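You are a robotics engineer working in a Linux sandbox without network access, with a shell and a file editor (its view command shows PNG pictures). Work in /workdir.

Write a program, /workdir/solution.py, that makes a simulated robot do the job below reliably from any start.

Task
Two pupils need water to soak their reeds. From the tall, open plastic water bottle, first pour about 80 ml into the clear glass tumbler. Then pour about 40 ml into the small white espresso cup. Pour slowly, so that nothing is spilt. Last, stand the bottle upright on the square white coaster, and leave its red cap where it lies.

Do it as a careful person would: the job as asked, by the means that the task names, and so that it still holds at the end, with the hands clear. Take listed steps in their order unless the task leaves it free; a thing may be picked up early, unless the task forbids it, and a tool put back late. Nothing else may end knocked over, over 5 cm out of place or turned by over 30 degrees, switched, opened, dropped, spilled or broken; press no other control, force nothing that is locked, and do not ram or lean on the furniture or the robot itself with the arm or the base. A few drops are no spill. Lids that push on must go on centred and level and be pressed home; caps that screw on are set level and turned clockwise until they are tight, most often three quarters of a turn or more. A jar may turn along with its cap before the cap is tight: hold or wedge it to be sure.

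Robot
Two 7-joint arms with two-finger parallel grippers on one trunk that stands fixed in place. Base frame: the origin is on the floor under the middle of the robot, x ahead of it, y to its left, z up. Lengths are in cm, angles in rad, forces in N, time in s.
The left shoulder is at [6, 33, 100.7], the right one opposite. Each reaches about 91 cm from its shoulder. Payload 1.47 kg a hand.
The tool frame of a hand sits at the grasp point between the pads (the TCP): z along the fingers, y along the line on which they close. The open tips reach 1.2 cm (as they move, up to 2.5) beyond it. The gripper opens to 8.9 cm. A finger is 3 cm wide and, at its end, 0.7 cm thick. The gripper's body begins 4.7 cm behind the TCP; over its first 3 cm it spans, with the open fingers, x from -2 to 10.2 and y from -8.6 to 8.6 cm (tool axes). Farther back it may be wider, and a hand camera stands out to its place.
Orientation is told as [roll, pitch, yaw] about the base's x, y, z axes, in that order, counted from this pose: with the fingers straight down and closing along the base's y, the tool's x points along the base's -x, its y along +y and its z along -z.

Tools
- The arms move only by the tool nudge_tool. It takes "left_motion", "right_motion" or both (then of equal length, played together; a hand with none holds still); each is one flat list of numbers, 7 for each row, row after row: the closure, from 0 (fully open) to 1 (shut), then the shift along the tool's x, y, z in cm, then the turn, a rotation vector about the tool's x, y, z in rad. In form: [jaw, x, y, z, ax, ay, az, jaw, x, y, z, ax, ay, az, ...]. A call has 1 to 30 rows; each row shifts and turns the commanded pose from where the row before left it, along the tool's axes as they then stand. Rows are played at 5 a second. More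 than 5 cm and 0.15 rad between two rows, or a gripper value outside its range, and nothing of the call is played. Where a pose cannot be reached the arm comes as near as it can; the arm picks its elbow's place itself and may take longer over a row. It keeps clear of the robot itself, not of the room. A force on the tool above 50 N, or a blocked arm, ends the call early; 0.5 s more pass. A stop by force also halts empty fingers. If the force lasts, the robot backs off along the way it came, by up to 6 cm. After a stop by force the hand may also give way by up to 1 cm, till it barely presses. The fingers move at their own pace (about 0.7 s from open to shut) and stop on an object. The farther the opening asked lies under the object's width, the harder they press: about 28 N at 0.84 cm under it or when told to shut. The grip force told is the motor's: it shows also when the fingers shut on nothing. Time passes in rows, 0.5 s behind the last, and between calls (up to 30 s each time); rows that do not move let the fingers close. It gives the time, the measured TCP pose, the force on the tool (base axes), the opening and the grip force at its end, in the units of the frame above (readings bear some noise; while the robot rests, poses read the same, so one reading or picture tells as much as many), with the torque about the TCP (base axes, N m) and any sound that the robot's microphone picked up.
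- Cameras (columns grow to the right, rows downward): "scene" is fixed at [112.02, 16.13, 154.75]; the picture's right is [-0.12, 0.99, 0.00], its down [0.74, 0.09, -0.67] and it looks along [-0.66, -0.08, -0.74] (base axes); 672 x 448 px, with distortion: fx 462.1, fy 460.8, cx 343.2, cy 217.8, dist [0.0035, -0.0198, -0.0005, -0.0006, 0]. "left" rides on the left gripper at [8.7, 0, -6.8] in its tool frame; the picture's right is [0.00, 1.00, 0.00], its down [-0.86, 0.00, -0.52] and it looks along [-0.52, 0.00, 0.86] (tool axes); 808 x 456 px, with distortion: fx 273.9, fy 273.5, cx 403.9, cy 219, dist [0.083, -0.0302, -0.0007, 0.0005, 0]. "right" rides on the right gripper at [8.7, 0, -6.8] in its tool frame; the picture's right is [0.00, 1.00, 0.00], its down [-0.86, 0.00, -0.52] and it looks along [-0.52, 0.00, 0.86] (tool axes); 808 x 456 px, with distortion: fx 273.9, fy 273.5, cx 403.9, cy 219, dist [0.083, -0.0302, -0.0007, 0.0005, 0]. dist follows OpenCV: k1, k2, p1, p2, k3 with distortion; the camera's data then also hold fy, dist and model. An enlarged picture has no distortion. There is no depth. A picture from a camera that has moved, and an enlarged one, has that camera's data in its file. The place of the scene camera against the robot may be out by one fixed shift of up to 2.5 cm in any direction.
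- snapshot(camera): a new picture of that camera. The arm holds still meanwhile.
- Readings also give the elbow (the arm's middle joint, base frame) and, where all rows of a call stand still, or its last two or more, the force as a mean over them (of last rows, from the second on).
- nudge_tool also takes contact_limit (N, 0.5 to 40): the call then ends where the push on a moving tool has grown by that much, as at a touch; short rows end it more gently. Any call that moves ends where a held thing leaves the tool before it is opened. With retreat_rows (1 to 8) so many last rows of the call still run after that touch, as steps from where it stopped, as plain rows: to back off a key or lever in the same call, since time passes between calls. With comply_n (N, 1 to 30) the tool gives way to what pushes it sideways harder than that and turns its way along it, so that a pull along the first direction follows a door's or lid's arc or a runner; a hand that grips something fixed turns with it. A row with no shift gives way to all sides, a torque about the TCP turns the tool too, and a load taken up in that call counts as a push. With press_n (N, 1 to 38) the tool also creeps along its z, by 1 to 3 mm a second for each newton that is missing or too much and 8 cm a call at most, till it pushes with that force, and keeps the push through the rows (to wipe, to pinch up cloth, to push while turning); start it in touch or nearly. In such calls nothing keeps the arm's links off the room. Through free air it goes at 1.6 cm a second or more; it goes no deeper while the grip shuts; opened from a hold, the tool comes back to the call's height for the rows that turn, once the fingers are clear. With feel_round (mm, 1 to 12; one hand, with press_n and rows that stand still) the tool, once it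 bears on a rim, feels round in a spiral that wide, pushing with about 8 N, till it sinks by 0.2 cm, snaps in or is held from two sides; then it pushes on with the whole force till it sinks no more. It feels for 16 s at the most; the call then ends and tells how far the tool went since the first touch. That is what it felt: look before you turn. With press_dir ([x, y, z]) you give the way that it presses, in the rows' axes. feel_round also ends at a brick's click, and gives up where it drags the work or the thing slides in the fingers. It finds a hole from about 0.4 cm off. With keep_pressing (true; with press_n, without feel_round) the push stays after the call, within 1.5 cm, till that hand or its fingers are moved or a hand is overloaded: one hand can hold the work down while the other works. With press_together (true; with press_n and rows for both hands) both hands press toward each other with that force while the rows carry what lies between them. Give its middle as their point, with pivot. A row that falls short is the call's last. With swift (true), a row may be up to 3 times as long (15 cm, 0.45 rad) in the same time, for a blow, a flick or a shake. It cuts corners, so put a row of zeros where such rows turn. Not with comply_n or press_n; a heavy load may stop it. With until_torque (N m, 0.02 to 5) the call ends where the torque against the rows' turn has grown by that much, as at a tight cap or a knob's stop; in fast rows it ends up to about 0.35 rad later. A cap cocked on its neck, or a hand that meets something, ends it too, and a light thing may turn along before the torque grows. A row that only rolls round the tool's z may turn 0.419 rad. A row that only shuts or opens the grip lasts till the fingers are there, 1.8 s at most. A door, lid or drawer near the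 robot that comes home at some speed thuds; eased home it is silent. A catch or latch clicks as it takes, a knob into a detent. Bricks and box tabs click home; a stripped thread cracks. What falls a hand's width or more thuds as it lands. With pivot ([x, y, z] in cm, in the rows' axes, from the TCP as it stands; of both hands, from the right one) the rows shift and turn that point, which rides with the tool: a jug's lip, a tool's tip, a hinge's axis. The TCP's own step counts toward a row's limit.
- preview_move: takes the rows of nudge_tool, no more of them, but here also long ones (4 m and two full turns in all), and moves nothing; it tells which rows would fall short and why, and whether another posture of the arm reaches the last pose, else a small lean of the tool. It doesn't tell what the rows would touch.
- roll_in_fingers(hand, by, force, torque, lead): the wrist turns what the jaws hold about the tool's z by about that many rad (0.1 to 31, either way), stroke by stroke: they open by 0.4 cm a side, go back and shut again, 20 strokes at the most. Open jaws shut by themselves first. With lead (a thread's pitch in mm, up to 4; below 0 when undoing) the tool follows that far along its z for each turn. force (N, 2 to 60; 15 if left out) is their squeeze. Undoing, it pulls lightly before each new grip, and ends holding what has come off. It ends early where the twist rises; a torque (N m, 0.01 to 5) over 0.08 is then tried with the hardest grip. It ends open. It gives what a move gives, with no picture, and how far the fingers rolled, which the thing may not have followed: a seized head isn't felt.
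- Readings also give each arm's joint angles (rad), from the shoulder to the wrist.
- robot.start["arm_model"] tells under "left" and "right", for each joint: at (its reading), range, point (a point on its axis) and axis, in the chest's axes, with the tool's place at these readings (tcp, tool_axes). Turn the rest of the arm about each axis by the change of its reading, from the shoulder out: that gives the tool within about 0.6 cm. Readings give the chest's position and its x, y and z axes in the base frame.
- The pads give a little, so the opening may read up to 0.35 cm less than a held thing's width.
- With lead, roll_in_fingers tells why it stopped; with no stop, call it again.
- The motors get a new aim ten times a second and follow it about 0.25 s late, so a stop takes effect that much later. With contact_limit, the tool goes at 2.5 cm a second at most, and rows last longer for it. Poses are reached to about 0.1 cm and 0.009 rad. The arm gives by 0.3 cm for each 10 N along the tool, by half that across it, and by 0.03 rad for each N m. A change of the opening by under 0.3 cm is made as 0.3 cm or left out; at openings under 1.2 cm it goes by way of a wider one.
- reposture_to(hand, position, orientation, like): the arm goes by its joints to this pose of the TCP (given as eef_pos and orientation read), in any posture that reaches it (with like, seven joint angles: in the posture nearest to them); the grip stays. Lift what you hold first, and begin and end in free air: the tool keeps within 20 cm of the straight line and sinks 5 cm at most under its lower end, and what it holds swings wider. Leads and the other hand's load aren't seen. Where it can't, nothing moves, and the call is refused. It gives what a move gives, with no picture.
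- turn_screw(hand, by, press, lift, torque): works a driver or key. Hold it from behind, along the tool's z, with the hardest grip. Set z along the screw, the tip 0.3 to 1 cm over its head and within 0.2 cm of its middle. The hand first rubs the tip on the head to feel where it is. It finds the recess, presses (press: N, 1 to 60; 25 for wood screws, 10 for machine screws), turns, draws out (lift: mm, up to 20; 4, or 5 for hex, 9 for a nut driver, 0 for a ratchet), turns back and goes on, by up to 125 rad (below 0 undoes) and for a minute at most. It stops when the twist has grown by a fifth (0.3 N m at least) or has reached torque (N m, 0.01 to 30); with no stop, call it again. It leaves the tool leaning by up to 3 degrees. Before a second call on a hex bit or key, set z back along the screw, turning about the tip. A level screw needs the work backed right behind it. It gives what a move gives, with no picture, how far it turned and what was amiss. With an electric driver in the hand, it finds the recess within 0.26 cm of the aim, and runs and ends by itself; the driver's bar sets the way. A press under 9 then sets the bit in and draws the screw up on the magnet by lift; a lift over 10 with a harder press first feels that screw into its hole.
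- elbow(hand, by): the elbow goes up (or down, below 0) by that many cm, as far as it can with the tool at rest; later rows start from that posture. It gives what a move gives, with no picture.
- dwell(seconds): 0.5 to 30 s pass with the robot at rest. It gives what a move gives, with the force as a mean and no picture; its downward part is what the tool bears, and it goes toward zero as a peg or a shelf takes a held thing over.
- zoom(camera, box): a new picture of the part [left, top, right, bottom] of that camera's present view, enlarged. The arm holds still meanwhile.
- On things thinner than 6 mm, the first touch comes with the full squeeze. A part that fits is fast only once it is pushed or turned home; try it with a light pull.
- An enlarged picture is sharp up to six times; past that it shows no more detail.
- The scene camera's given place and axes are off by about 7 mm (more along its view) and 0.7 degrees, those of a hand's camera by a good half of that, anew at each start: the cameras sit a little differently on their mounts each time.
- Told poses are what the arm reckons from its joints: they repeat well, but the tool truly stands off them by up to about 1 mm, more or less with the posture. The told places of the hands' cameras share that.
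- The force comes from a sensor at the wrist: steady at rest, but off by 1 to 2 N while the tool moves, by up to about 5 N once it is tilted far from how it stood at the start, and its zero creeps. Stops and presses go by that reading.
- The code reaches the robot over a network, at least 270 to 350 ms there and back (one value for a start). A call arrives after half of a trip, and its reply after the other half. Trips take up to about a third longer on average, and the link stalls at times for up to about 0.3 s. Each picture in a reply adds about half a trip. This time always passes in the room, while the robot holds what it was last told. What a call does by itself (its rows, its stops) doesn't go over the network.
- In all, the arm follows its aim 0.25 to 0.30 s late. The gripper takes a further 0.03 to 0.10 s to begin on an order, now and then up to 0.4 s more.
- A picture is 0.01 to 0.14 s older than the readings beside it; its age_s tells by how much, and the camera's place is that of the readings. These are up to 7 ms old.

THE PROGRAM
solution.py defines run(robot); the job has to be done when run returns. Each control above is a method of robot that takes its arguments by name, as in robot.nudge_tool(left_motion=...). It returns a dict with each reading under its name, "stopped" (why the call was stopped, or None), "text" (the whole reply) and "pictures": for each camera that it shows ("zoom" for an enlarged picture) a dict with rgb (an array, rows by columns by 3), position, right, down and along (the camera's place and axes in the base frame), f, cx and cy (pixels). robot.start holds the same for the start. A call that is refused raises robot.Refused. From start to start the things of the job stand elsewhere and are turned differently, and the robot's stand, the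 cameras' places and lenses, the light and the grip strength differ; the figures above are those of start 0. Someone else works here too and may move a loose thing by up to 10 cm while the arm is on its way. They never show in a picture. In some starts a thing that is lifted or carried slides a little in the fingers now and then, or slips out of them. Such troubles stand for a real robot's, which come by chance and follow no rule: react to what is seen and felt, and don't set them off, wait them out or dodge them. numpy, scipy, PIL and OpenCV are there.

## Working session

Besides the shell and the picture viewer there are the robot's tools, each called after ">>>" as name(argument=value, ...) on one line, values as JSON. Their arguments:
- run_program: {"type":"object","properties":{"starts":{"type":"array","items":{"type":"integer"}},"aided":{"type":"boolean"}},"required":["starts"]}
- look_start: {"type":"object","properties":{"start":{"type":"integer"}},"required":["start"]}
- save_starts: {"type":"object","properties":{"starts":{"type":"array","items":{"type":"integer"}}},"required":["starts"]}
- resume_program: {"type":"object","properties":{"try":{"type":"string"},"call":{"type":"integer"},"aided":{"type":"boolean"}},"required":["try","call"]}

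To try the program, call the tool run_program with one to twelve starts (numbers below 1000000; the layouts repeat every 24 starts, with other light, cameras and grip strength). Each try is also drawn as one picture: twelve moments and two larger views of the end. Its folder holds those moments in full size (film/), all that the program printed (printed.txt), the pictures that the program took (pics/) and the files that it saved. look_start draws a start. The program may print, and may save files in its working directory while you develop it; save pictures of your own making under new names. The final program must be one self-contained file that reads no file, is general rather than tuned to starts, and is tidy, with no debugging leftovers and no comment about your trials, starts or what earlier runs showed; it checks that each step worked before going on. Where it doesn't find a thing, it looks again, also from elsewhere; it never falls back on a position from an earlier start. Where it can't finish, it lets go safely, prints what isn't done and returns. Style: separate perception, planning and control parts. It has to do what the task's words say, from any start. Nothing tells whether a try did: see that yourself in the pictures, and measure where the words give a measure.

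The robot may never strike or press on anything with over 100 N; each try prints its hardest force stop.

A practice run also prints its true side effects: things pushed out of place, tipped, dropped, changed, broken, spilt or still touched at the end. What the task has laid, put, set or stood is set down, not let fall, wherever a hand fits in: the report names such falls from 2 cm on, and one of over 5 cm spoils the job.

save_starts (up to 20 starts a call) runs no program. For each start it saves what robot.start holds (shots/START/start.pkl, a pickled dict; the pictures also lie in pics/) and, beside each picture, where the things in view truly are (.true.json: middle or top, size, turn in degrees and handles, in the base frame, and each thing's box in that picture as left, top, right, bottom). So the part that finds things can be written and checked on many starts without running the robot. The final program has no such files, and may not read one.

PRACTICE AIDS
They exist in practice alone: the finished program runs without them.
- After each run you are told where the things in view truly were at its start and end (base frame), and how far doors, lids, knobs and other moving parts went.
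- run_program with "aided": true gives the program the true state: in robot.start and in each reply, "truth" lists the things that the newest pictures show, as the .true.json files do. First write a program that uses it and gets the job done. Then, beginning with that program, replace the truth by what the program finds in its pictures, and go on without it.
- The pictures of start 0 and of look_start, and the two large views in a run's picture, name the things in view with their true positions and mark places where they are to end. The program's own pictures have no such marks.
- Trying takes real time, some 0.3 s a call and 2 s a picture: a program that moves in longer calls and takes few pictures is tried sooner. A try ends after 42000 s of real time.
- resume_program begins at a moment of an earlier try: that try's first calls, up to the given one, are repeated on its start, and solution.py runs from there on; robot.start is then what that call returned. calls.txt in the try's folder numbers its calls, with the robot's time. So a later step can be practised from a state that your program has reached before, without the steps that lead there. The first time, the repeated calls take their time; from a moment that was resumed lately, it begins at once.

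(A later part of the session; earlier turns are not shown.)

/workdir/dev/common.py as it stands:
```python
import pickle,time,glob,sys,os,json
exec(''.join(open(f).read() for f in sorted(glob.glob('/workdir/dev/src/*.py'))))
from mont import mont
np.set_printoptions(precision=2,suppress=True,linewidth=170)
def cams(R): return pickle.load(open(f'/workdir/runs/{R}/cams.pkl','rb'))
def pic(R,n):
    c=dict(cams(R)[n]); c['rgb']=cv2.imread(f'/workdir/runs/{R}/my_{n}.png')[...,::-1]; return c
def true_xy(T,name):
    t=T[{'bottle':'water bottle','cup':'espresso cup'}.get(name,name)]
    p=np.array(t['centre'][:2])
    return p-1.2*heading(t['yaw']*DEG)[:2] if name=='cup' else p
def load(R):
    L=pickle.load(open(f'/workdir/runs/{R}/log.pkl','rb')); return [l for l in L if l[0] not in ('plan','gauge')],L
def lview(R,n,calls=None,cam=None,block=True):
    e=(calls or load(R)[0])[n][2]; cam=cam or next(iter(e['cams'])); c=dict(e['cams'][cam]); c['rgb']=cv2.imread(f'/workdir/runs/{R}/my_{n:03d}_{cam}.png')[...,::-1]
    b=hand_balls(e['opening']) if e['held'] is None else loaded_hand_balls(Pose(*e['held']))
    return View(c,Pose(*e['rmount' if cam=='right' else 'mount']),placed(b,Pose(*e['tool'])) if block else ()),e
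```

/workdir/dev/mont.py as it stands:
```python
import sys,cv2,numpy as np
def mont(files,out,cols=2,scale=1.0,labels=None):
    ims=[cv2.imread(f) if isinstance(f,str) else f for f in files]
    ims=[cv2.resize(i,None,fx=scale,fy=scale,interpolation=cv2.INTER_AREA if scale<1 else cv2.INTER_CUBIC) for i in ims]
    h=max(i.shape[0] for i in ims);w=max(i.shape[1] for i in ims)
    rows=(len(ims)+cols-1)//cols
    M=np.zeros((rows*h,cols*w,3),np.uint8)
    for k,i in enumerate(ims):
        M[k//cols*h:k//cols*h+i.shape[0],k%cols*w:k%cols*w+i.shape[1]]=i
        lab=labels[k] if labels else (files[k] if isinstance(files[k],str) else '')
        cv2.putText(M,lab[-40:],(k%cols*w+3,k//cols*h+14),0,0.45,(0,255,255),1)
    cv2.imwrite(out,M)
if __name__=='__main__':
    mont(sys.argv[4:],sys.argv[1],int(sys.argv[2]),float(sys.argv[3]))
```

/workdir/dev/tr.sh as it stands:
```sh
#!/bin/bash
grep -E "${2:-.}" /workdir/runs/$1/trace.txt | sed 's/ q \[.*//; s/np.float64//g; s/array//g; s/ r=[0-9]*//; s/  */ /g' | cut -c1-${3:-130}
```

>>> run_program(starts=[11,26,27,31,33], aided=true)

```text
start 11: the program ran to its end; ended at 179 s after 77 calls; force stops 0; side effects: water bottle is still touched; picture: runs/011_start11/film.png
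truly, at the start (base frame, cm): water bottle middle [69.1, 2.9, 85.6], turned -123.0 degrees; tumbler middle [87.8, 20.8, 79.9], turned 57.0 degrees; espresso cup middle [75.7, 13.1, 78.1], turned -146.0 degrees; coaster middle [47.2, -3.7, 75.1], turned 131.0 degrees; cork phone stand middle [57.3, -12.7, 81.6], turned 60.0 degrees; glasses case middle [59.0, 7.4, 76.8], turned 53.0 degrees
truly, at the end (base frame, cm): water bottle middle [68.9, 3.2, 85.8], turned -146.0 degrees; tumbler middle [87.8, 20.8, 79.9], turned 57.0 degrees; espresso cup middle [75.7, 13.1, 78.1], turned -146.0 degrees; coaster middle [47.2, -3.7, 75.1], turned 131.0 degrees; glasses case middle [59.0, 7.4, 76.8], turned 53.0 degrees; bottle cap middle [78.5, -6.4, 75.8], turned 45.0 degrees; computer mouse middle [70.0, -14.2, 76.8], turned 145.0 degrees; mouse mat middle [80.6, 15.5, 75.1], turned 45.0 degrees; cork phone stand middle [57.3, -12.7, 81.6], turned 60.0 degrees; usb hub cord middle [85.5, -8.2, 75.3]; black laptop end key middle [79.2, -21.9, 76.7], slid to -0.0 (shut 0.0, open 0.2); black laptop send key middle [77.8, -23.3, 76.7], slid to -0.0 (shut 0.0, open 0.2); black laptop right key middle [82.5, -22.3, 76.7], slid to -0.0 (shut 0.0, open 0.2); black laptop backup key middle [76.5, -24.7, 76.7], slid to -0.0 (shut 0.0, open 0.2); usb stick middle [98.3, -2.1, 78.5], turned 135.0 degrees; black laptop print key middle [75.1, -26.0, 76.7], slid to -0.0 (shut 0.0, open 0.2)
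truly, parts that move: black laptop print key slides from 0 (shut) to 2 (open) mm: -0 at the start, -0 to -0 on the way, -0 at the end; black laptop backup key slides from 0 (shut) to 2 (open) mm: -0 at the start, -0 to -0 on the way, -0 at the end; black laptop power button slides from 0 (shut) to 2 (open) mm: -0 at the start, -0 to -0 on the way, -0 at the end; black laptop send key slides from 0 (shut) to 2 (open) mm: -0 at the start, -0 to -0 on the way, -0 at the end; black laptop end key slides from 0 (shut) to 2 (open) mm: -0 at the start, -0 to -0 on the way, -0 at the end; black laptop right key slides from 0 (shut) to 2 (open) mm: -0 at the start, -0 to -0 on the way, -0 at the end; black laptop delete key slides from 0 (shut) to 2 (open) mm: -0 at the start, -0 to -0 on the way, -0 at the end
Cannot finish: the bottle does not come to stand.
Cannot put the bottle back: the bottle does not come to stand.
NOT done: 80 ml into the tumbler (0 ml poured).
NOT done: 40 ml into the cup (0 ml poured).
NOT done: the bottle stood on the coaster.
real 422 sim 179.2

start 26: the program ran to its end; ended at 324 s after 151 calls; force stops 0; side effects: none; picture: runs/011_start26/film.png
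truly, at the start (base frame, cm): water bottle middle [74.6, -1.5, 85.6], turned 18.0 degrees; tumbler middle [85.3, 5.9, 79.9], turned 14.0 degrees; espresso cup middle [85.8, 22.4, 78.1], turned 83.0 degrees; coaster middle [50.1, -8.1, 75.1], turned 51.0 degrees; cork phone stand middle [64.3, -12.7, 81.6], turned 60.0 degrees
truly, at the end (base frame, cm): water bottle middle [50.2, -8.2, 85.9], turned 25.0 degrees; tumbler middle [85.3, 5.9, 79.9], turned 14.0 degrees; espresso cup middle [85.8, 22.4, 78.1], turned 83.0 degrees; coaster middle [50.1, -8.1, 75.1], turned 51.0 degrees; cork phone stand middle [64.3, -12.7, 81.6], turned 60.0 degrees; glasses case middle [66.1, 7.4, 76.8], turned 53.0 degrees; computer mouse middle [77.1, -14.2, 76.8], turned 145.0 degrees
truly, parts that move: black laptop end key slides from 0 (shut) to 2 (open) mm: -0 at the start, -0 to -0 on the way, -0 at the end; black laptop send key slides from 0 (shut) to 2 (open) mm: -0 at the start, -0 to -0 on the way, -0 at the end; black laptop backup key slides from 0 (shut) to 2 (open) mm: -0 at the start, -0 to -0 on the way, -0 at the end; black laptop print key slides from 0 (shut) to 2 (open) mm: -0 at the start, -0 to -0 on the way, -0 at the end; black laptop right key slides from 0 (shut) to 2 (open) mm: -0 at the start, -0 to -0 on the way, -0 at the end; black laptop down key slides from 0 (shut) to 2 (open) mm: -0 at the start, -0 to -0 on the way, -0 at the end; black laptop power button slides from 0 (shut) to 2 (open) mm: -0 at the start, -0 to -0 on the way, -0 at the end; gaming chair left armrest slides from 0 (shut) to 70 (open) mm: -0 at the start, -0 to -0 on the way, -0 at the end
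Done: 80 ml into the tumbler (80 ml poured).
Done: 40 ml into the cup (40 ml poured).
Done: the bottle stood on the coaster.
real 739 sim 323.5

start 27: the program ran to its end; ended at 454 s after 222 calls; force stops 0; side effects: none; picture: runs/011_start27/film.png
truly, at the start (base frame, cm): water bottle middle [64.4, -1.1, 85.6], turned 7.0 degrees; tumbler middle [81.5, 20.3, 79.9], turned -57.0 degrees; espresso cup middle [70.2, 16.5, 78.1], turned -45.0 degrees; coaster middle [50.2, -2.8, 75.1], turned 57.0 degrees; glasses case middle [59.0, 7.4, 76.8], turned 53.0 degrees; cork phone stand middle [57.3, -12.7, 81.6], turned 60.0 degrees
truly, at the end (base frame, cm): water bottle middle [50.2, -3.0, 85.9], turned 36.0 degrees; tumbler middle [81.5, 20.3, 79.9], turned -57.0 degrees; espresso cup middle [70.2, 16.5, 78.1], turned -45.0 degrees; coaster middle [50.2, -2.8, 75.1], turned 57.0 degrees; glasses case middle [59.0, 7.4, 76.8], turned 53.0 degrees; cork phone stand middle [57.3, -12.7, 81.6], turned 60.0 degrees; computer mouse middle [70.0, -14.2, 76.8], turned 145.0 degrees; bottle cap middle [78.5, -6.4, 75.8], turned 45.0 degrees
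truly, parts that move: black laptop print key slides from 0 (shut) to 2 (open) mm: -0 at the start, -0 to -0 on the way, -0 at the end; black laptop backup key slides from 0 (shut) to 2 (open) mm: -0 at the start, -0 to -0 on the way, -0 at the end; black laptop power button slides from 0 (shut) to 2 (open) mm: -0 at the start, -0 to -0 on the way, -0 at the end; black laptop send key slides from 0 (shut) to 2 (open) mm: -0 at the start, -0 to -0 on the way, -0 at the end; black laptop end key slides from 0 (shut) to 2 (open) mm: -0 at the start, -0 to -0 on the way, -0 at the end; black laptop right key slides from 0 (shut) to 2 (open) mm: -0 at the start, -0 to -0 on the way, -0 at the end; black laptop delete key slides from 0 (shut) to 2 (open) mm: -0 at the start, -0 to -0 on the way, -0 at the end; gaming chair left armrest slides from 0 (shut) to 70 (open) mm: -0 at the start, -0 to -0 on the way, -0 at the end
Done: 80 ml into the tumbler (80 ml poured).
Done: 40 ml into the cup (40 ml poured).
Done: the bottle stood on the coaster.
real 959 sim 453.6

start 31: the program ran to its end; ended at 59 s after 14 calls; force stops 0; side effects: none; picture: runs/011_start31/film.png
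truly, at the start (base frame, cm): water bottle middle [79.8, -1.5, 85.6], turned -27.0 degrees; tumbler middle [85.0, 9.3, 79.9], turned -34.0 degrees; espresso cup middle [87.7, 26.1, 78.1], turned -92.0 degrees; coaster middle [57.3, -2.8, 75.1], turned 57.0 degrees; cork phone stand middle [64.3, -12.7, 81.6], turned 60.0 degrees; glasses case middle [66.1, 7.4, 76.8], turned 53.0 degrees
truly, at the end (base frame, cm): water bottle middle [79.8, -1.5, 85.6], turned -27.0 degrees; tumbler middle [85.0, 9.3, 79.9], turned -34.0 degrees; espresso cup middle [87.7, 26.1, 78.1], turned -92.0 degrees; coaster middle [57.3, -2.8, 75.1], turned 57.0 degrees; glasses case middle [66.1, 7.4, 76.8], turned 53.0 degrees; mouse mat middle [87.7, 15.6, 75.1], turned 45.0 degrees
Cannot finish: the hand has no free way there.
NOT done: 80 ml into the tumbler (0 ml poured).
NOT done: 40 ml into the cup (0 ml poured).
NOT done: the bottle stood on the coaster.
real 130 sim 59.0

start 33: the program ran to its end; ended at 312 s after 147 calls; force stops 0; side effects: none; picture: runs/011_start33/film.png
truly, at the start (base frame, cm): water bottle middle [68.9, -8.5, 85.6], turned 116.0 degrees; tumbler middle [88.5, 9.2, 79.9], turned -161.0 degrees; espresso cup middle [86.8, 22.5, 78.1], turned 39.0 degrees; coaster middle [53.7, -6.4, 75.1], turned 57.0 degrees; cork phone stand middle [60.8, -16.3, 81.6], turned 60.0 degrees
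truly, at the end (base frame, cm): water bottle middle [53.7, -6.3, 85.9], turned 127.0 degrees; tumbler middle [88.5, 9.2, 79.9], turned -161.0 degrees; espresso cup middle [86.8, 22.5, 78.1], turned 39.0 degrees; coaster middle [53.7, -6.4, 75.1], turned 57.0 degrees; glasses case middle [62.6, 3.9, 76.8], turned 53.0 degrees; cork phone stand middle [60.8, -16.3, 81.6], turned 60.0 degrees; computer mouse middle [73.5, -17.7, 76.8], turned 145.0 degrees; bottle cap middle [82.0, -9.9, 75.8], turned 45.0 degrees
truly, parts that move: black laptop end key slides from 0 (shut) to 2 (open) mm: -0 at the start, -0 to -0 on the way, -0 at the end; black laptop send key slides from 0 (shut) to 2 (open) mm: -0 at the start, -0 to -0 on the way, -0 at the end; black laptop backup key slides from 0 (shut) to 2 (open) mm: -0 at the start, -0 to -0 on the way, -0 at the end; black laptop right key slides from 0 (shut) to 2 (open) mm: -0 at the start, -0 to -0 on the way, -0 at the end; black laptop print key slides from 0 (shut) to 2 (open) mm: -0 at the start, -0 to -0 on the way, -0 at the end; black laptop power button slides from 0 (shut) to 2 (open) mm: -0 at the start, -0 to -0 on the way, -0 at the end; black laptop down key slides from 0 (shut) to 2 (open) mm: -0 at the start, -0 to -0 on the way, -0 at the end; gaming chair left armrest slides from 0 (shut) to 70 (open) mm: -0 at the start, -0 to -0 on the way, -0 at the end
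Setback: the tumbler is out of reach.
Done: 80 ml into the tumbler (80 ml poured).
Done: 40 ml into the cup (40 ml poured).
Done: the bottle stood on the coaster.
real 622 sim 311.0
```

```bash
cd /workdir/dev; ./tr.sh 011_start11 "FAKE|hold|force|STOP|spot|side" 110 | cut -d' ' -f1,3-; python - <<'E'
from common import *
calls,L=load('011_start11')
for n in range(52,66):
    e=calls[n][2]
    if 'left_eef_pos' in e: print(n,calls[n][0],e['left_eef_pos'],e['left_contact_force'],e.get('left_mean force'),e['left_wrist_torque'],e['left_opening'],e['left_gripper_force'],e['true']['water bottle']['foot_top_z'],e['true']['water bottle']['tilt'])
E
./tr.sh 011_start31 FAKE; grep -h " force " ../runs/009_*/trace.txt ../runs/010_*/trace.txt | grep -v STOP | awk '{printf "%s ",$5}'
```

```text
#12 spot coaster 2.0 1.48 [-0.04 -0.93]
#13 FAKE bottle [-8.05 -1.05] [61.01 1.86]
#13 side -30 swing 0
#16 spot bottle 13.0 1.54 [0.09 0.01]
#16 side -25 swing 0
#39 hold [ 0.23 0.18 -0.05] [-0.21 -0.11 -0.29] 5.6 11.7 err [0.02 0.12 0.06]
#41 hold [ 0.18 0.16 -0.06] [-0.14 -0.05 -0.3 ] 5.6 11.2 err [0.03 0.16 0.11]
#44 hold [ 0.19 0.16 -0.09] [-0.08 0.03 -0.29] 5.6 11.4 err [-0.03 0.11 0.07]
#45 FAKE tumbler [-4.99 8.18] [82.86 29.01]
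#48 hold [ 0.17 0.16 -0.08] [-0.22 0.16 -0.29] 5.6 11.7 err [-0.04 0.01 0.26]
#48 spot cup 13.0 0.11 [9.07 7.89]
#50 hold [ 0.15 0. -0.25] [ 0.12 -21.88 -0.28] 5.6 11.3 err [ 0.19 -0.08 0.15]
#52 hold [ 0.1 0. -0.12] [ 0.12 -22.38 -0.28] 5.53 8.9 err [ 0.18 -0.03 0.25]
#52 side -33 swing -8
#54 hold [ 0.07 0. -0.05] [ 0.11 -23.38 -0.28] 5.6 11.3 err [ 0.16 -0.17 0.4 ]
#56 force -3.04 [68.98 3.03 88.06]
#57 STOPPED stopped in row 13 (left hand): the force on the tool changed by as much as was asked; the 
#58 force -2.95 [68.98 3.05 87.1 ]
#59 STOPPED stopped in row 4 (left hand): the force on the tool changed by as much as was asked; the c
#60 force -2.98 [68.98 3.1 87.1 ]
#61 STOPPED stopped in row 4 (left hand): the force on the tool changed by as much as was asked; the c
#62 force -3.11 [68.94 3.08 87.1 ]
#63 STOPPED stopped in row 4 (left hand): the force on the tool changed by as much as was asked; the c
#64 force -3.03 [68.98 3.06 87.1 ]
#65 side -41 swing -16
#67 hold [ 0.07 0. -0.05] [ 0.11 -23.88 -0.28] 5.6 10.8 err [ 0.08 -0.2 0.45]
#69 force -3.03 [69.01 3.06 88.1 ]
#70 STOPPED stopped in row 14 (left hand): the force on the tool changed by as much as was asked; the 
#71 force -3.06 [68.94 3.09 87.16]
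#72 STOPPED stopped in row 4 (left hand): the force on the tool changed by as much as was asked; the c
#73 force -3.11 [68.96 3.07 87.17]
#74 STOPPED stopped in row 4 (left hand): the force on the tool changed by as much as was asked; the c
#75 force -3.07 [68.92 3.05 87.17]
#76 STOPPED stopped in row 4 (left hand): the force on the tool changed by as much as was asked; the c
#77 force -3.08 [68.95 3.09 87.17]
53 nudge_tool [69.01, 3.06, 104.43] [0.0, 0.1, -3.1] None [-0.03, -0.04, -0.03] 5.6 11.3 [92.3, 113.9] 2
55 nudge_tool [68.98, 3.03, 88.06] [0.0, 0.0, -3.1] None [-0.02, -0.05, -0.01] 5.6 11.8 [75.9, 97.6] 3
56 dwell [68.98, 3.05, 88.07] [0.0, 0.0, -3.1] [-0.04, 0.04, -3.04] [-0.02, -0.06, -0.02] 5.6 11.2 [75.9, 97.6] 3
57 nudge_tool [68.98, 3.05, 87.1] [-0.4, 0.0, -2.2] None [-0.01, -0.02, -0.01] 5.6 10.3 [74.9, 96.6] 3
58 dwell [69.01, 3.03, 87.14] [-0.1, -0.1, -2.9] [-0.06, -0.02, -2.95] [0.0, -0.05, 0.0] 5.6 11.4 [74.9, 96.6] 3
59 nudge_tool [68.98, 3.1, 87.1] [0.0, -0.1, -2.1] None [-0.02, -0.06, -0.02] 5.6 11.0 [74.9, 96.6] 3
60 dwell [69.01, 3.09, 87.13] [0.1, 0.1, -3.0] [-0.05, -0.01, -2.98] [-0.02, -0.04, -0.03] 5.6 11.5 [74.9, 96.6] 3
61 nudge_tool [68.94, 3.08, 87.1] [-0.1, 0.0, -2.3] None [-0.02, -0.06, -0.01] 5.6 10.8 [74.9, 96.6] 3
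62 dwell [68.97, 3.06, 87.13] [0.0, 0.0, -3.0] [-0.03, -0.02, -3.11] [-0.01, -0.05, -0.01] 5.6 10.7 [74.9, 96.6] 3
63 nudge_tool [68.98, 3.06, 87.1] [-0.1, -0.1, -2.4] None [-0.01, -0.04, -0.01] 5.6 11.1 [74.9, 96.6] 3
64 dwell [69.01, 3.05, 87.14] [0.0, 0.0, -3.0] [0.01, -0.08, -3.03] [-0.02, -0.04, -0.02] 5.6 11.1 [74.9, 96.6] 3
65 nudge_tool [68.98, 3.07, 104.49] [-0.3, 0.1, -3.0] None [-0.01, -0.07, -0.02] 5.6 10.9 [92.3, 114.0] 3
#13 t=57.4 FAKE bottle [8.94 1.23] [88.77 -0.21]
-0.62 0.39 -1.61 0.03 -1.34 -0.06 -1.03 -0.04 -0.88 0.08 -0.86 0.14 -1.06 0.37 -0.8 0.44 -2.94 -2.79 -0.18 -1.99 -0.01 -5.69 -4.31 -0.8 0.82 
```

```bash
cd /workdir/dev && wc -l src/* && cat build.sh && cat src/a_base.py src/b_see.py
```

```text
  151 src/a_base.py
  271 src/b_see.py
  121 src/b_see2.py
  317 src/c_plan.py
   71 src/d_flow.py
   88 src/e_hand.py
  407 src/f_job.py
 1426 total
#!/bin/bash
cd /workdir/dev; cat src/*.py "$@" > ../solution.py; python -m py_compile ../solution.py && wc -l ../solution.py; rm -rf ../__pycache__
"""Pour 80 ml into the tumbler and 40 ml into the espresso cup, then stand the bottle on the coaster.

The left hand holds the bottle from the side and its camera does most of the seeing; the right
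hand stands aside and only looks. Amounts are dosed with a model of the flow over the bottle's
lip and checked on the water level in the bottle. Units: cm, ml, rad, s, N.
"""
from contextlib import suppress
from dataclasses import dataclass, field, replace
from typing import NamedTuple

import cv2
import numpy as np
from scipy import ndimage
from scipy.optimize import least_squares
from scipy.spatial.transform import Rotation

# ======================================================================================
# The job and the sizes of its things
# ======================================================================================

SERVINGS = (("tumbler", 80.0), ("cup", 40.0))


class Shape(NamedTuple):
    mark: float     # height over the desk of the outline that the thing is found by
    radius: float   # of the room that the thing takes up
    top: float


SHAPES = {
    "bottle": Shape(19.6, 3.1, 21.3),
    "tumbler": Shape(9.4, 4.0, 9.5),
    "cup": Shape(5.8, 3.0, 5.9),
    "coaster": Shape(0.3, 6.6, 0.3),
}
CUP_HANDLE_REACH, CUP_HANDLE_TOP = 5.4, 5.6
COASTER_SIDES = (8.5, 10.0)
LOW_CLUTTER = 3.8       # flat things up to this height may lie anywhere on the desk

BODY_RADIUS, MOUTH_RADIUS, RING_RADIUS = 3.05, 1.35, 1.65
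BOTTLE_HEIGHTS = (0.1, 0.7, 13.5, 14.5, 15.5, 19.0, 21.3)
BOTTLE_BORES = (2.65, BODY_RADIUS, BODY_RADIUS, 2.9, 2.6, 1.28, 1.28)    # inner radius at those heights
RING_HEIGHT, MOUTH_HEIGHT = SHAPES["bottle"].mark, SHAPES["bottle"].top
LABEL_TOP, SHOULDER = 10.65, 13.5


class Failure(Exception):
    """A step did not work."""


class Setback(Failure):
    """A step did not work, but may once the bottle has been taken anew."""


# ======================================================================================
# Geometry
# ======================================================================================

UP = np.array([0.0, 0.0, 1.0])
FINGERS_DOWN = np.diag([-1.0, 1.0, -1.0])
DEG = np.pi / 180


def unit(v):
    return v / np.linalg.norm(v, axis=-1, keepdims=True)


def turn(vector):
    return cv2.Rodrigues(np.asarray(vector, float))[0]


def turn_vector(matrix):
    return cv2.Rodrigues(matrix)[0].ravel()


def righting(axis):
    """The shortest turn that sets an axis upright."""
    return turn(np.cross(axis, UP) / np.sinc(np.arccos(min(axis[2], 1.0)) / np.pi))


def heading(azimuth):
    return np.array([np.cos(azimuth), np.sin(azimuth), 0.0])


def azimuth_of(v):
    return np.arctan2(v[1], v[0])


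def at_height(point, z):
    return np.array([point[0], point[1], z])


def circle(radius, z, angles):
    radius, z, angles = np.broadcast_arrays(radius, z, angles)
    return np.stack([radius * np.cos(angles), radius * np.sin(angles), z], -1)


def all_round(count):
    return np.linspace(0, 2 * np.pi, count, endpoint=False)


class Pose(NamedTuple):
    p: np.ndarray
    R: np.ndarray

    def __matmul__(self, other):
        return Pose(self.p + self.R @ other.p, self.R @ other.R)

    def inverse(self):
        return Pose(-self.R.T @ self.p, self.R.T)

    def apply(self, points):
        return self.p + points @ self.R.T

    def shifted(self, by):
        return Pose(self.p + by, self.R)

    def toward(self, other, share):
        return Pose(self.p + share * (other.p - self.p),
                    self.R @ turn(share * turn_vector(self.R.T @ other.R)))

    def steps_to(self, other, shift, angle):
        return max(np.linalg.norm(other.p - self.p) / shift,
                   np.linalg.norm(turn_vector(self.R.T @ other.R)) / angle)


CAMERA_ON_TOOL = Pose(np.array([8.7, 0.0, -6.8]), np.array([[0, -0.854, -0.52], [1, 0, 0], [0, -0.52, 0.854]]))
CAMERA_DIP = np.arccos(CAMERA_ON_TOOL.R[2, 2])


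def pointing(azimuth, pitch):
    """Tool axes with the fingers along an azimuth, pitched down, and the camera on top."""
    z = heading(azimuth) * np.cos(pitch) - UP * np.sin(pitch)
    y = heading(azimuth - np.pi / 2)
    return np.column_stack([np.cross(y, z), y, z])


@dataclass
class Desk:
    """What is known of the desk: its height, where the things stand, and other tall things."""
    z: float
    places: dict
    clutter: np.ndarray = field(default_factory=lambda: np.zeros((0, 4)))   # x, y, radius, top

    def point(self, name, height=0.0):
        return at_height(self.places[name], self.z + height)

    def mark(self, name):
        return self.point(name, SHAPES[name].mark)


# ======================================================================================
# Perception: pictures
# ======================================================================================

AS_TOLD = Pose(np.zeros(3), np.eye(3))


class View:
    """A picture with its camera. `mount` is the camera's true pose within its told one."""

    def __init__(self, picture, mount=AS_TOLD, blockers=()):
        self.rgb = picture["rgb"].astype(np.float32)
        axes = np.column_stack([picture["right"], picture["down"], picture["along"]])
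        self.told = Pose(np.array(picture["position"], float), Rotation.from_matrix(axes).as_matrix())
        self.mount = mount
        self.focal = np.array([picture["f"], picture.get("fy", picture["f"])])
        self.centre = np.array([picture["cx"], picture["cy"]])
        self.dist = np.array(picture.get("dist", np.zeros(5)), float)
        self.clear = np.ones(self.rgb.shape[:2], np.float32)
        self.cover(blockers)

    @property
    def camera(self):
        return self.told @ self.mount

    def cover(self, balls):
        """Mark the pixels that are hidden behind the balls."""
        height, width = self.clear.shape
        rays = self.rays(np.dstack(np.meshgrid(np.arange(2, width, 4), np.arange(2, height, 4))))
        hidden = np.zeros(rays.shape[:2], bool)
        for *centre, radius in balls:
            sight = centre - self.camera.p
            if sight @ sight > 3 * radius ** 2:
                hidden |= rays @ sight > np.sqrt(sight @ sight - (radius + 0.15) ** 2)
        self.clear *= 1 - cv2.resize(hidden.astype(np.float32), (width, height))

    def project(self, points):
        local = self.camera.inverse().apply(points)
        x, y = np.moveaxis(local[..., :2] / np.maximum(local[..., 2:], 1e-3), -1, 0)
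        k1, k2, p1, p2, k3 = self.dist
        r2 = x * x + y * y
        gain = 1 + r2 * (k1 + r2 * (k2 + r2 * k3))
        bent = np.stack([x * gain + 2 * p1 * x * y + p2 * (r2 + 2 * x * x),
                         y * gain + 2 * p2 * x * y + p1 * (r2 + 2 * y * y)], -1)
        return np.where(r2[..., None] < 3.2, bent * self.focal + self.centre, -1e4)

    def rays(self, pixels):
        pixels = np.asarray(pixels, float)
        bent = ((pixels - self.centre) / self.focal).reshape(-1, 1, 2)
        flat = cv2.undistortPoints(bent, np.eye(3), self.dist).reshape(pixels.shape)
        return unit(np.concatenate([flat, np.ones_like(flat[..., :1])], -1)) @ self.camera.R.T

    def sample(self, image, points):
        """The image's values where a grid of points appears."""
        pixels = self.project(points).astype(np.float32)
        return cv2.remap(image, pixels, None, cv2.INTER_LINEAR)

    def redness(self):
        r, g, b = np.moveaxis(self.rgb, -1, 0)
        return np.clip(((r - g - 1.5 * np.abs(g - b)) / (r + 15) - 0.2) / 0.2, 0, 1)

    def brightness(self):
        return self.rgb.mean(-1)


class PlanView:
    """A view redrawn from above, on a level plane round a point."""

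    def __init__(self, view, middle, reach, cell):
        self.view, self.middle, self.cell = view, middle, cell
        ticks = np.arange(-reach, reach, cell)
        self.points = np.dstack([*np.meshgrid(ticks, ticks), np.zeros((len(ticks),) * 2)]) + middle
        self.pixels = view.project(self.points).astype(np.float32)
        self.blur = max(0.5, 0.4 * cell * view.focal[0] / np.linalg.norm(middle - view.camera.p))
        self.seen = cv2.erode((self.draw(view.clear) > 0.99).astype(np.float32), np.ones((5, 5)))

    def draw(self, image):
        return cv2.remap(cv2.GaussianBlur(image, (0, 0), self.blur), self.pixels, None, cv2.INTER_LINEAR)

    def offsets(self, reach):
        """The cells round a place, as complex numbers."""
        ticks = np.arange(-int(reach / self.cell), int(reach / self.cell) + 1) * self.cell
        return ticks + 1j * ticks[:, None]

    def edges(self, faint):
        """The direction in which it gets brighter; of full length where the slope is over `faint`."""
        image = np.log(self.draw(self.view.brightness()) + 20)
        slope = (cv2.Scharr(image, -1, 1, 0) + 1j * cv2.Scharr(image, -1, 0, 1)) / (32 * self.cell)
        return slope / np.hypot(np.abs(slope), faint)

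    def match(self, image, template):
        """For each place, the mean agreement of the image with the template's visible part."""
        def summed(a, b):
            return cv2.filter2D((a * self.seen).astype(np.float32), -1, b.astype(np.float32),
                                borderType=cv2.BORDER_CONSTANT)
        total = summed(image.real, template.real)
        if np.iscomplexobj(template):
            total += summed(image.imag, template.imag)
        weight = np.abs(template)
        return total / np.maximum(summed(1.0, weight), 0.45 * weight.sum())

    def peak(self, score, reach):
        """Where the score is highest within reach of the middle, and its value."""
        score = score * (np.linalg.norm(self.points - self.middle, axis=-1) < reach)
        best = np.unravel_index(score.argmax(), score.shape)
        near = np.linalg.norm(self.points - self.points[best], axis=-1) < 0.6
        weights = np.maximum(score[near] - 0.8 * score[best], 1e-9)
        return np.average(self.points[near], axis=0, weights=weights), score[best]


# ======================================================================================
# Perception: the things on the desk
# ======================================================================================


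def band(distance, width):
    return np.exp(-0.5 * (distance / width) ** 2)


def bottle_score(plan):
    """The red ring on the neck, unlike the cap, is hollow."""
    red, r = plan.draw(plan.view.redness()), np.abs(plan.offsets(2.8))
    return (plan.match(red, band(r - 1.5, 0.1)) - plan.match(red, band(r, 0.7))
            - plan.match(red, band(r - 2.2, 0.25)))


def is_white(plan, template):
    """Near 1 where what lies under the template is far brighter than the darker part of the picture."""
    brightness = plan.view.brightness()
    dark, light = np.percentile(brightness, (25, 99))
    return plan.match(np.clip((plan.draw(brightness) - dark) / (0.5 * (light - dark)), 0, 1), template)


def glass_rim_matches(plan, sectors):
    """For each sector of the tumbler's rim, how well a thin line follows it round each place."""
    edges, spot = plan.edges(0.1), plan.offsets(4.5)
    lines = edges ** 2 - ndimage.gaussian_filter(edges, 0.25 / plan.cell) ** 2
    rim = band(np.abs(spot) - 3.87, 0.12) * np.exp(2j * np.angle(spot))
    sector = np.angle(spot) / (2 * np.pi) * sectors % sectors // 1
    return np.array([plan.match(lines, rim * (sector == k)) for k in range(sectors)])


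def tumbler_score(plan):
    """A rim has to show in most of its sectors, and nothing white lies inside it."""
    weaker = np.sort(glass_rim_matches(plan, 12), axis=0)[2:7].mean(0)
    return weaker * np.sqrt(np.abs(1 - is_white(plan, band(np.abs(plan.offsets(4.5)), 2.0))))


def cup_score(plan):
    spot = plan.offsets(3.4)
    r = np.abs(spot)
    rim_edges = (band(r - 2.58, 0.08) + band(r - 3.0, 0.08)) * np.exp(2j * np.angle(spot))
    return plan.match(plan.edges(0.3) ** 2, rim_edges) * is_white(plan, band(r - 2.8, 0.1))


def coaster_score(plan):
    edges, spot, best = plan.edges(0.5), plan.offsets(7.0), 0
    half_x, half_y = np.array(COASTER_SIDES) / 2
    for yaw in np.exp(1j * np.arange(0, 180, 3) * DEG):
        x, y = (spot / yaw).real, (spot / yaw).imag
        outward = (np.sign(x) * band(np.abs(x) - half_x, 0.2) * (np.abs(y) < half_y)
                   + 1j * np.sign(y) * band(np.abs(y) - half_y, 0.2) * (np.abs(x) < half_x))
        best = np.maximum(best, plan.match(edges, -outward * yaw))
    return best * is_white(plan, 1.0 * (np.abs(spot) < half_x))


FINDERS = {     # score, cell size, and the score from which on the thing counts as seen
    "bottle": (bottle_score, 0.1, 0.35),
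    "tumbler": (tumbler_score, 0.1, 0.22),
    "cup": (cup_score, 0.1, 0.5),
    "coaster": (coaster_score, 0.2, 0.6),
}


def spot_thing(view, name, middle, reach):
    """The likeliest place of a thing's outline within reach of a point, and how sure it is (1: enough)."""
    score_of, cell, enough = FINDERS[name]
    plan = PlanView(view, middle, reach + SHAPES[name].radius + 1, cell)
    point, score = plan.peak(score_of(plan), reach)
    return point, score / enough


def confirm_thing(view, name, expected):
    """The thing's exact place if as much of it as shows is where it is expected, else None."""
    score_of, cell, enough = FINDERS[name]
    plan = PlanView(view, expected, SHAPES[name].radius + 4, cell)
    point, score = plan.peak(glass_rim_matches(plan, 1)[0] if name == "tumbler" else score_of(plan), 3.0)
    return point if score > 0.7 * enough and np.linalg.norm(point - expected) < 0.8 else None


def rough_desk_height(views, middle, reach):
    """From the height at which the views agree on the bottle's ring."""
    def agreement(z):
        plans = [PlanView(view, at_height(middle, z), reach, 0.25) for view in views]
        return sum(np.maximum(bottle_score(plan), 0) for plan in plans).max()
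    lowest_camera = min(view.camera.p[2] for view in views)
    coarse = max(np.arange(lowest_camera - 40, lowest_camera - 8, 1.0), key=agreement)
    return max(coarse + np.arange(-1, 1.1, 0.25), key=agreement) - RING_HEIGHT


class Sighting(NamedTuple):
    name: str
    told: Pose          # of the camera
    ray: np.ndarray     # in the camera's axes


def sighting(view, name, point):
    return Sighting(name, view.told, unit(view.camera.inverse().apply(point)))


def adjust(sightings, desk):
    """The camera's mount, the desk's height and the places that explain the sightings best."""
    names = sorted({s.name for s in sightings})

    def unpack(x):
        places = dict(desk.places, **dict(zip(names, x[7:].reshape(-1, 2))))
        return Pose(x[:3], turn(x[3:6] * DEG)), replace(desk, z=x[6], places=places)

    def misses(x):
        mount, guess = unpack(x)
        off_ray = [np.cross(s.ray, (s.told @ mount).inverse().apply(guess.mark(s.name)))
                   for s in sightings]
        return np.r_[np.ravel(off_ray) / 0.06, x[:6] / 0.5]

    start = np.r_[np.zeros(6), desk.z, np.ravel([desk.places[n] for n in names])]
    return unpack(least_squares(misses, start, loss="soft_l1").x)


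def agreed_place(views, name, middle, reach):
    """The place at which at least two views show the thing, or None."""
    def backing(point):
        return np.sort([spot_thing(view, name, point, 2.0)[1] for view in views])
    spots = [spot_thing(view, name, middle, reach)[0] for view in views]
    sureness, point = max(((backing(p), p) for p in spots), key=lambda option: option[0].sum())
    return point[:2] if sureness[-2] >= 1 else None


def settle(views, desk):
    """Refine a rough desk together with the mount of the camera that took the views."""
    for reach in (2.5, 1.0):
        sightings = []
        for view in views:
            for name in desk.places:
                point, sureness = spot_thing(view, name, desk.mark(name), reach)
                if sureness >= 1:
                    sightings.append(sighting(view, name, point))
        mount, desk = adjust(sightings, desk)
        for view in views:
            view.mount = mount
    return mount, desk


def tall_clutter(views, desk, middle, reach):
    """Columns that hold whatever stands out from the grey desk by its colour in all the views."""
    cell = 0.6
    ticks, heights = np.arange(-reach, reach, cell), desk.z + np.arange(LOW_CLUTTER, RING_HEIGHT - 1, cell)
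    spots = np.dstack(np.meshgrid(ticks, ticks)).reshape(-1, 2) + middle[:2]
    spots = spots[np.linalg.norm(spots - desk.places["bottle"], axis=1) > BODY_RADIUS + 1]
    voxels = np.dstack(np.broadcast_arrays(spots[:, :1], spots[:, 1:], heights))
    coloured = plain = 0
    for view in views:
        rgb = cv2.GaussianBlur(view.rgb, (0, 0), 1.2)
        rgb *= np.median(rgb.mean(-1, keepdims=True) / (rgb + 1), axis=(0, 1))
        vivid = (np.ptp(rgb, axis=-1) / (rgb.max(-1) + 20) > 0.22).astype(np.float32)
        vivid = view.sample(cv2.morphologyEx(vivid, cv2.MORPH_CLOSE, np.ones((7, 7))), voxels) > 0.2
        seen = view.sample(view.clear, voxels) > 0.99
        coloured, plain = coloured + (seen & vivid), plain + (seen & ~vivid)
    tops = np.where((coloured >= 3) & (plain == 0), heights, 0).max(1)
    return np.column_stack([spots, np.full(len(spots), cell / 2), tops + cell / 2])[tops > 0]
```

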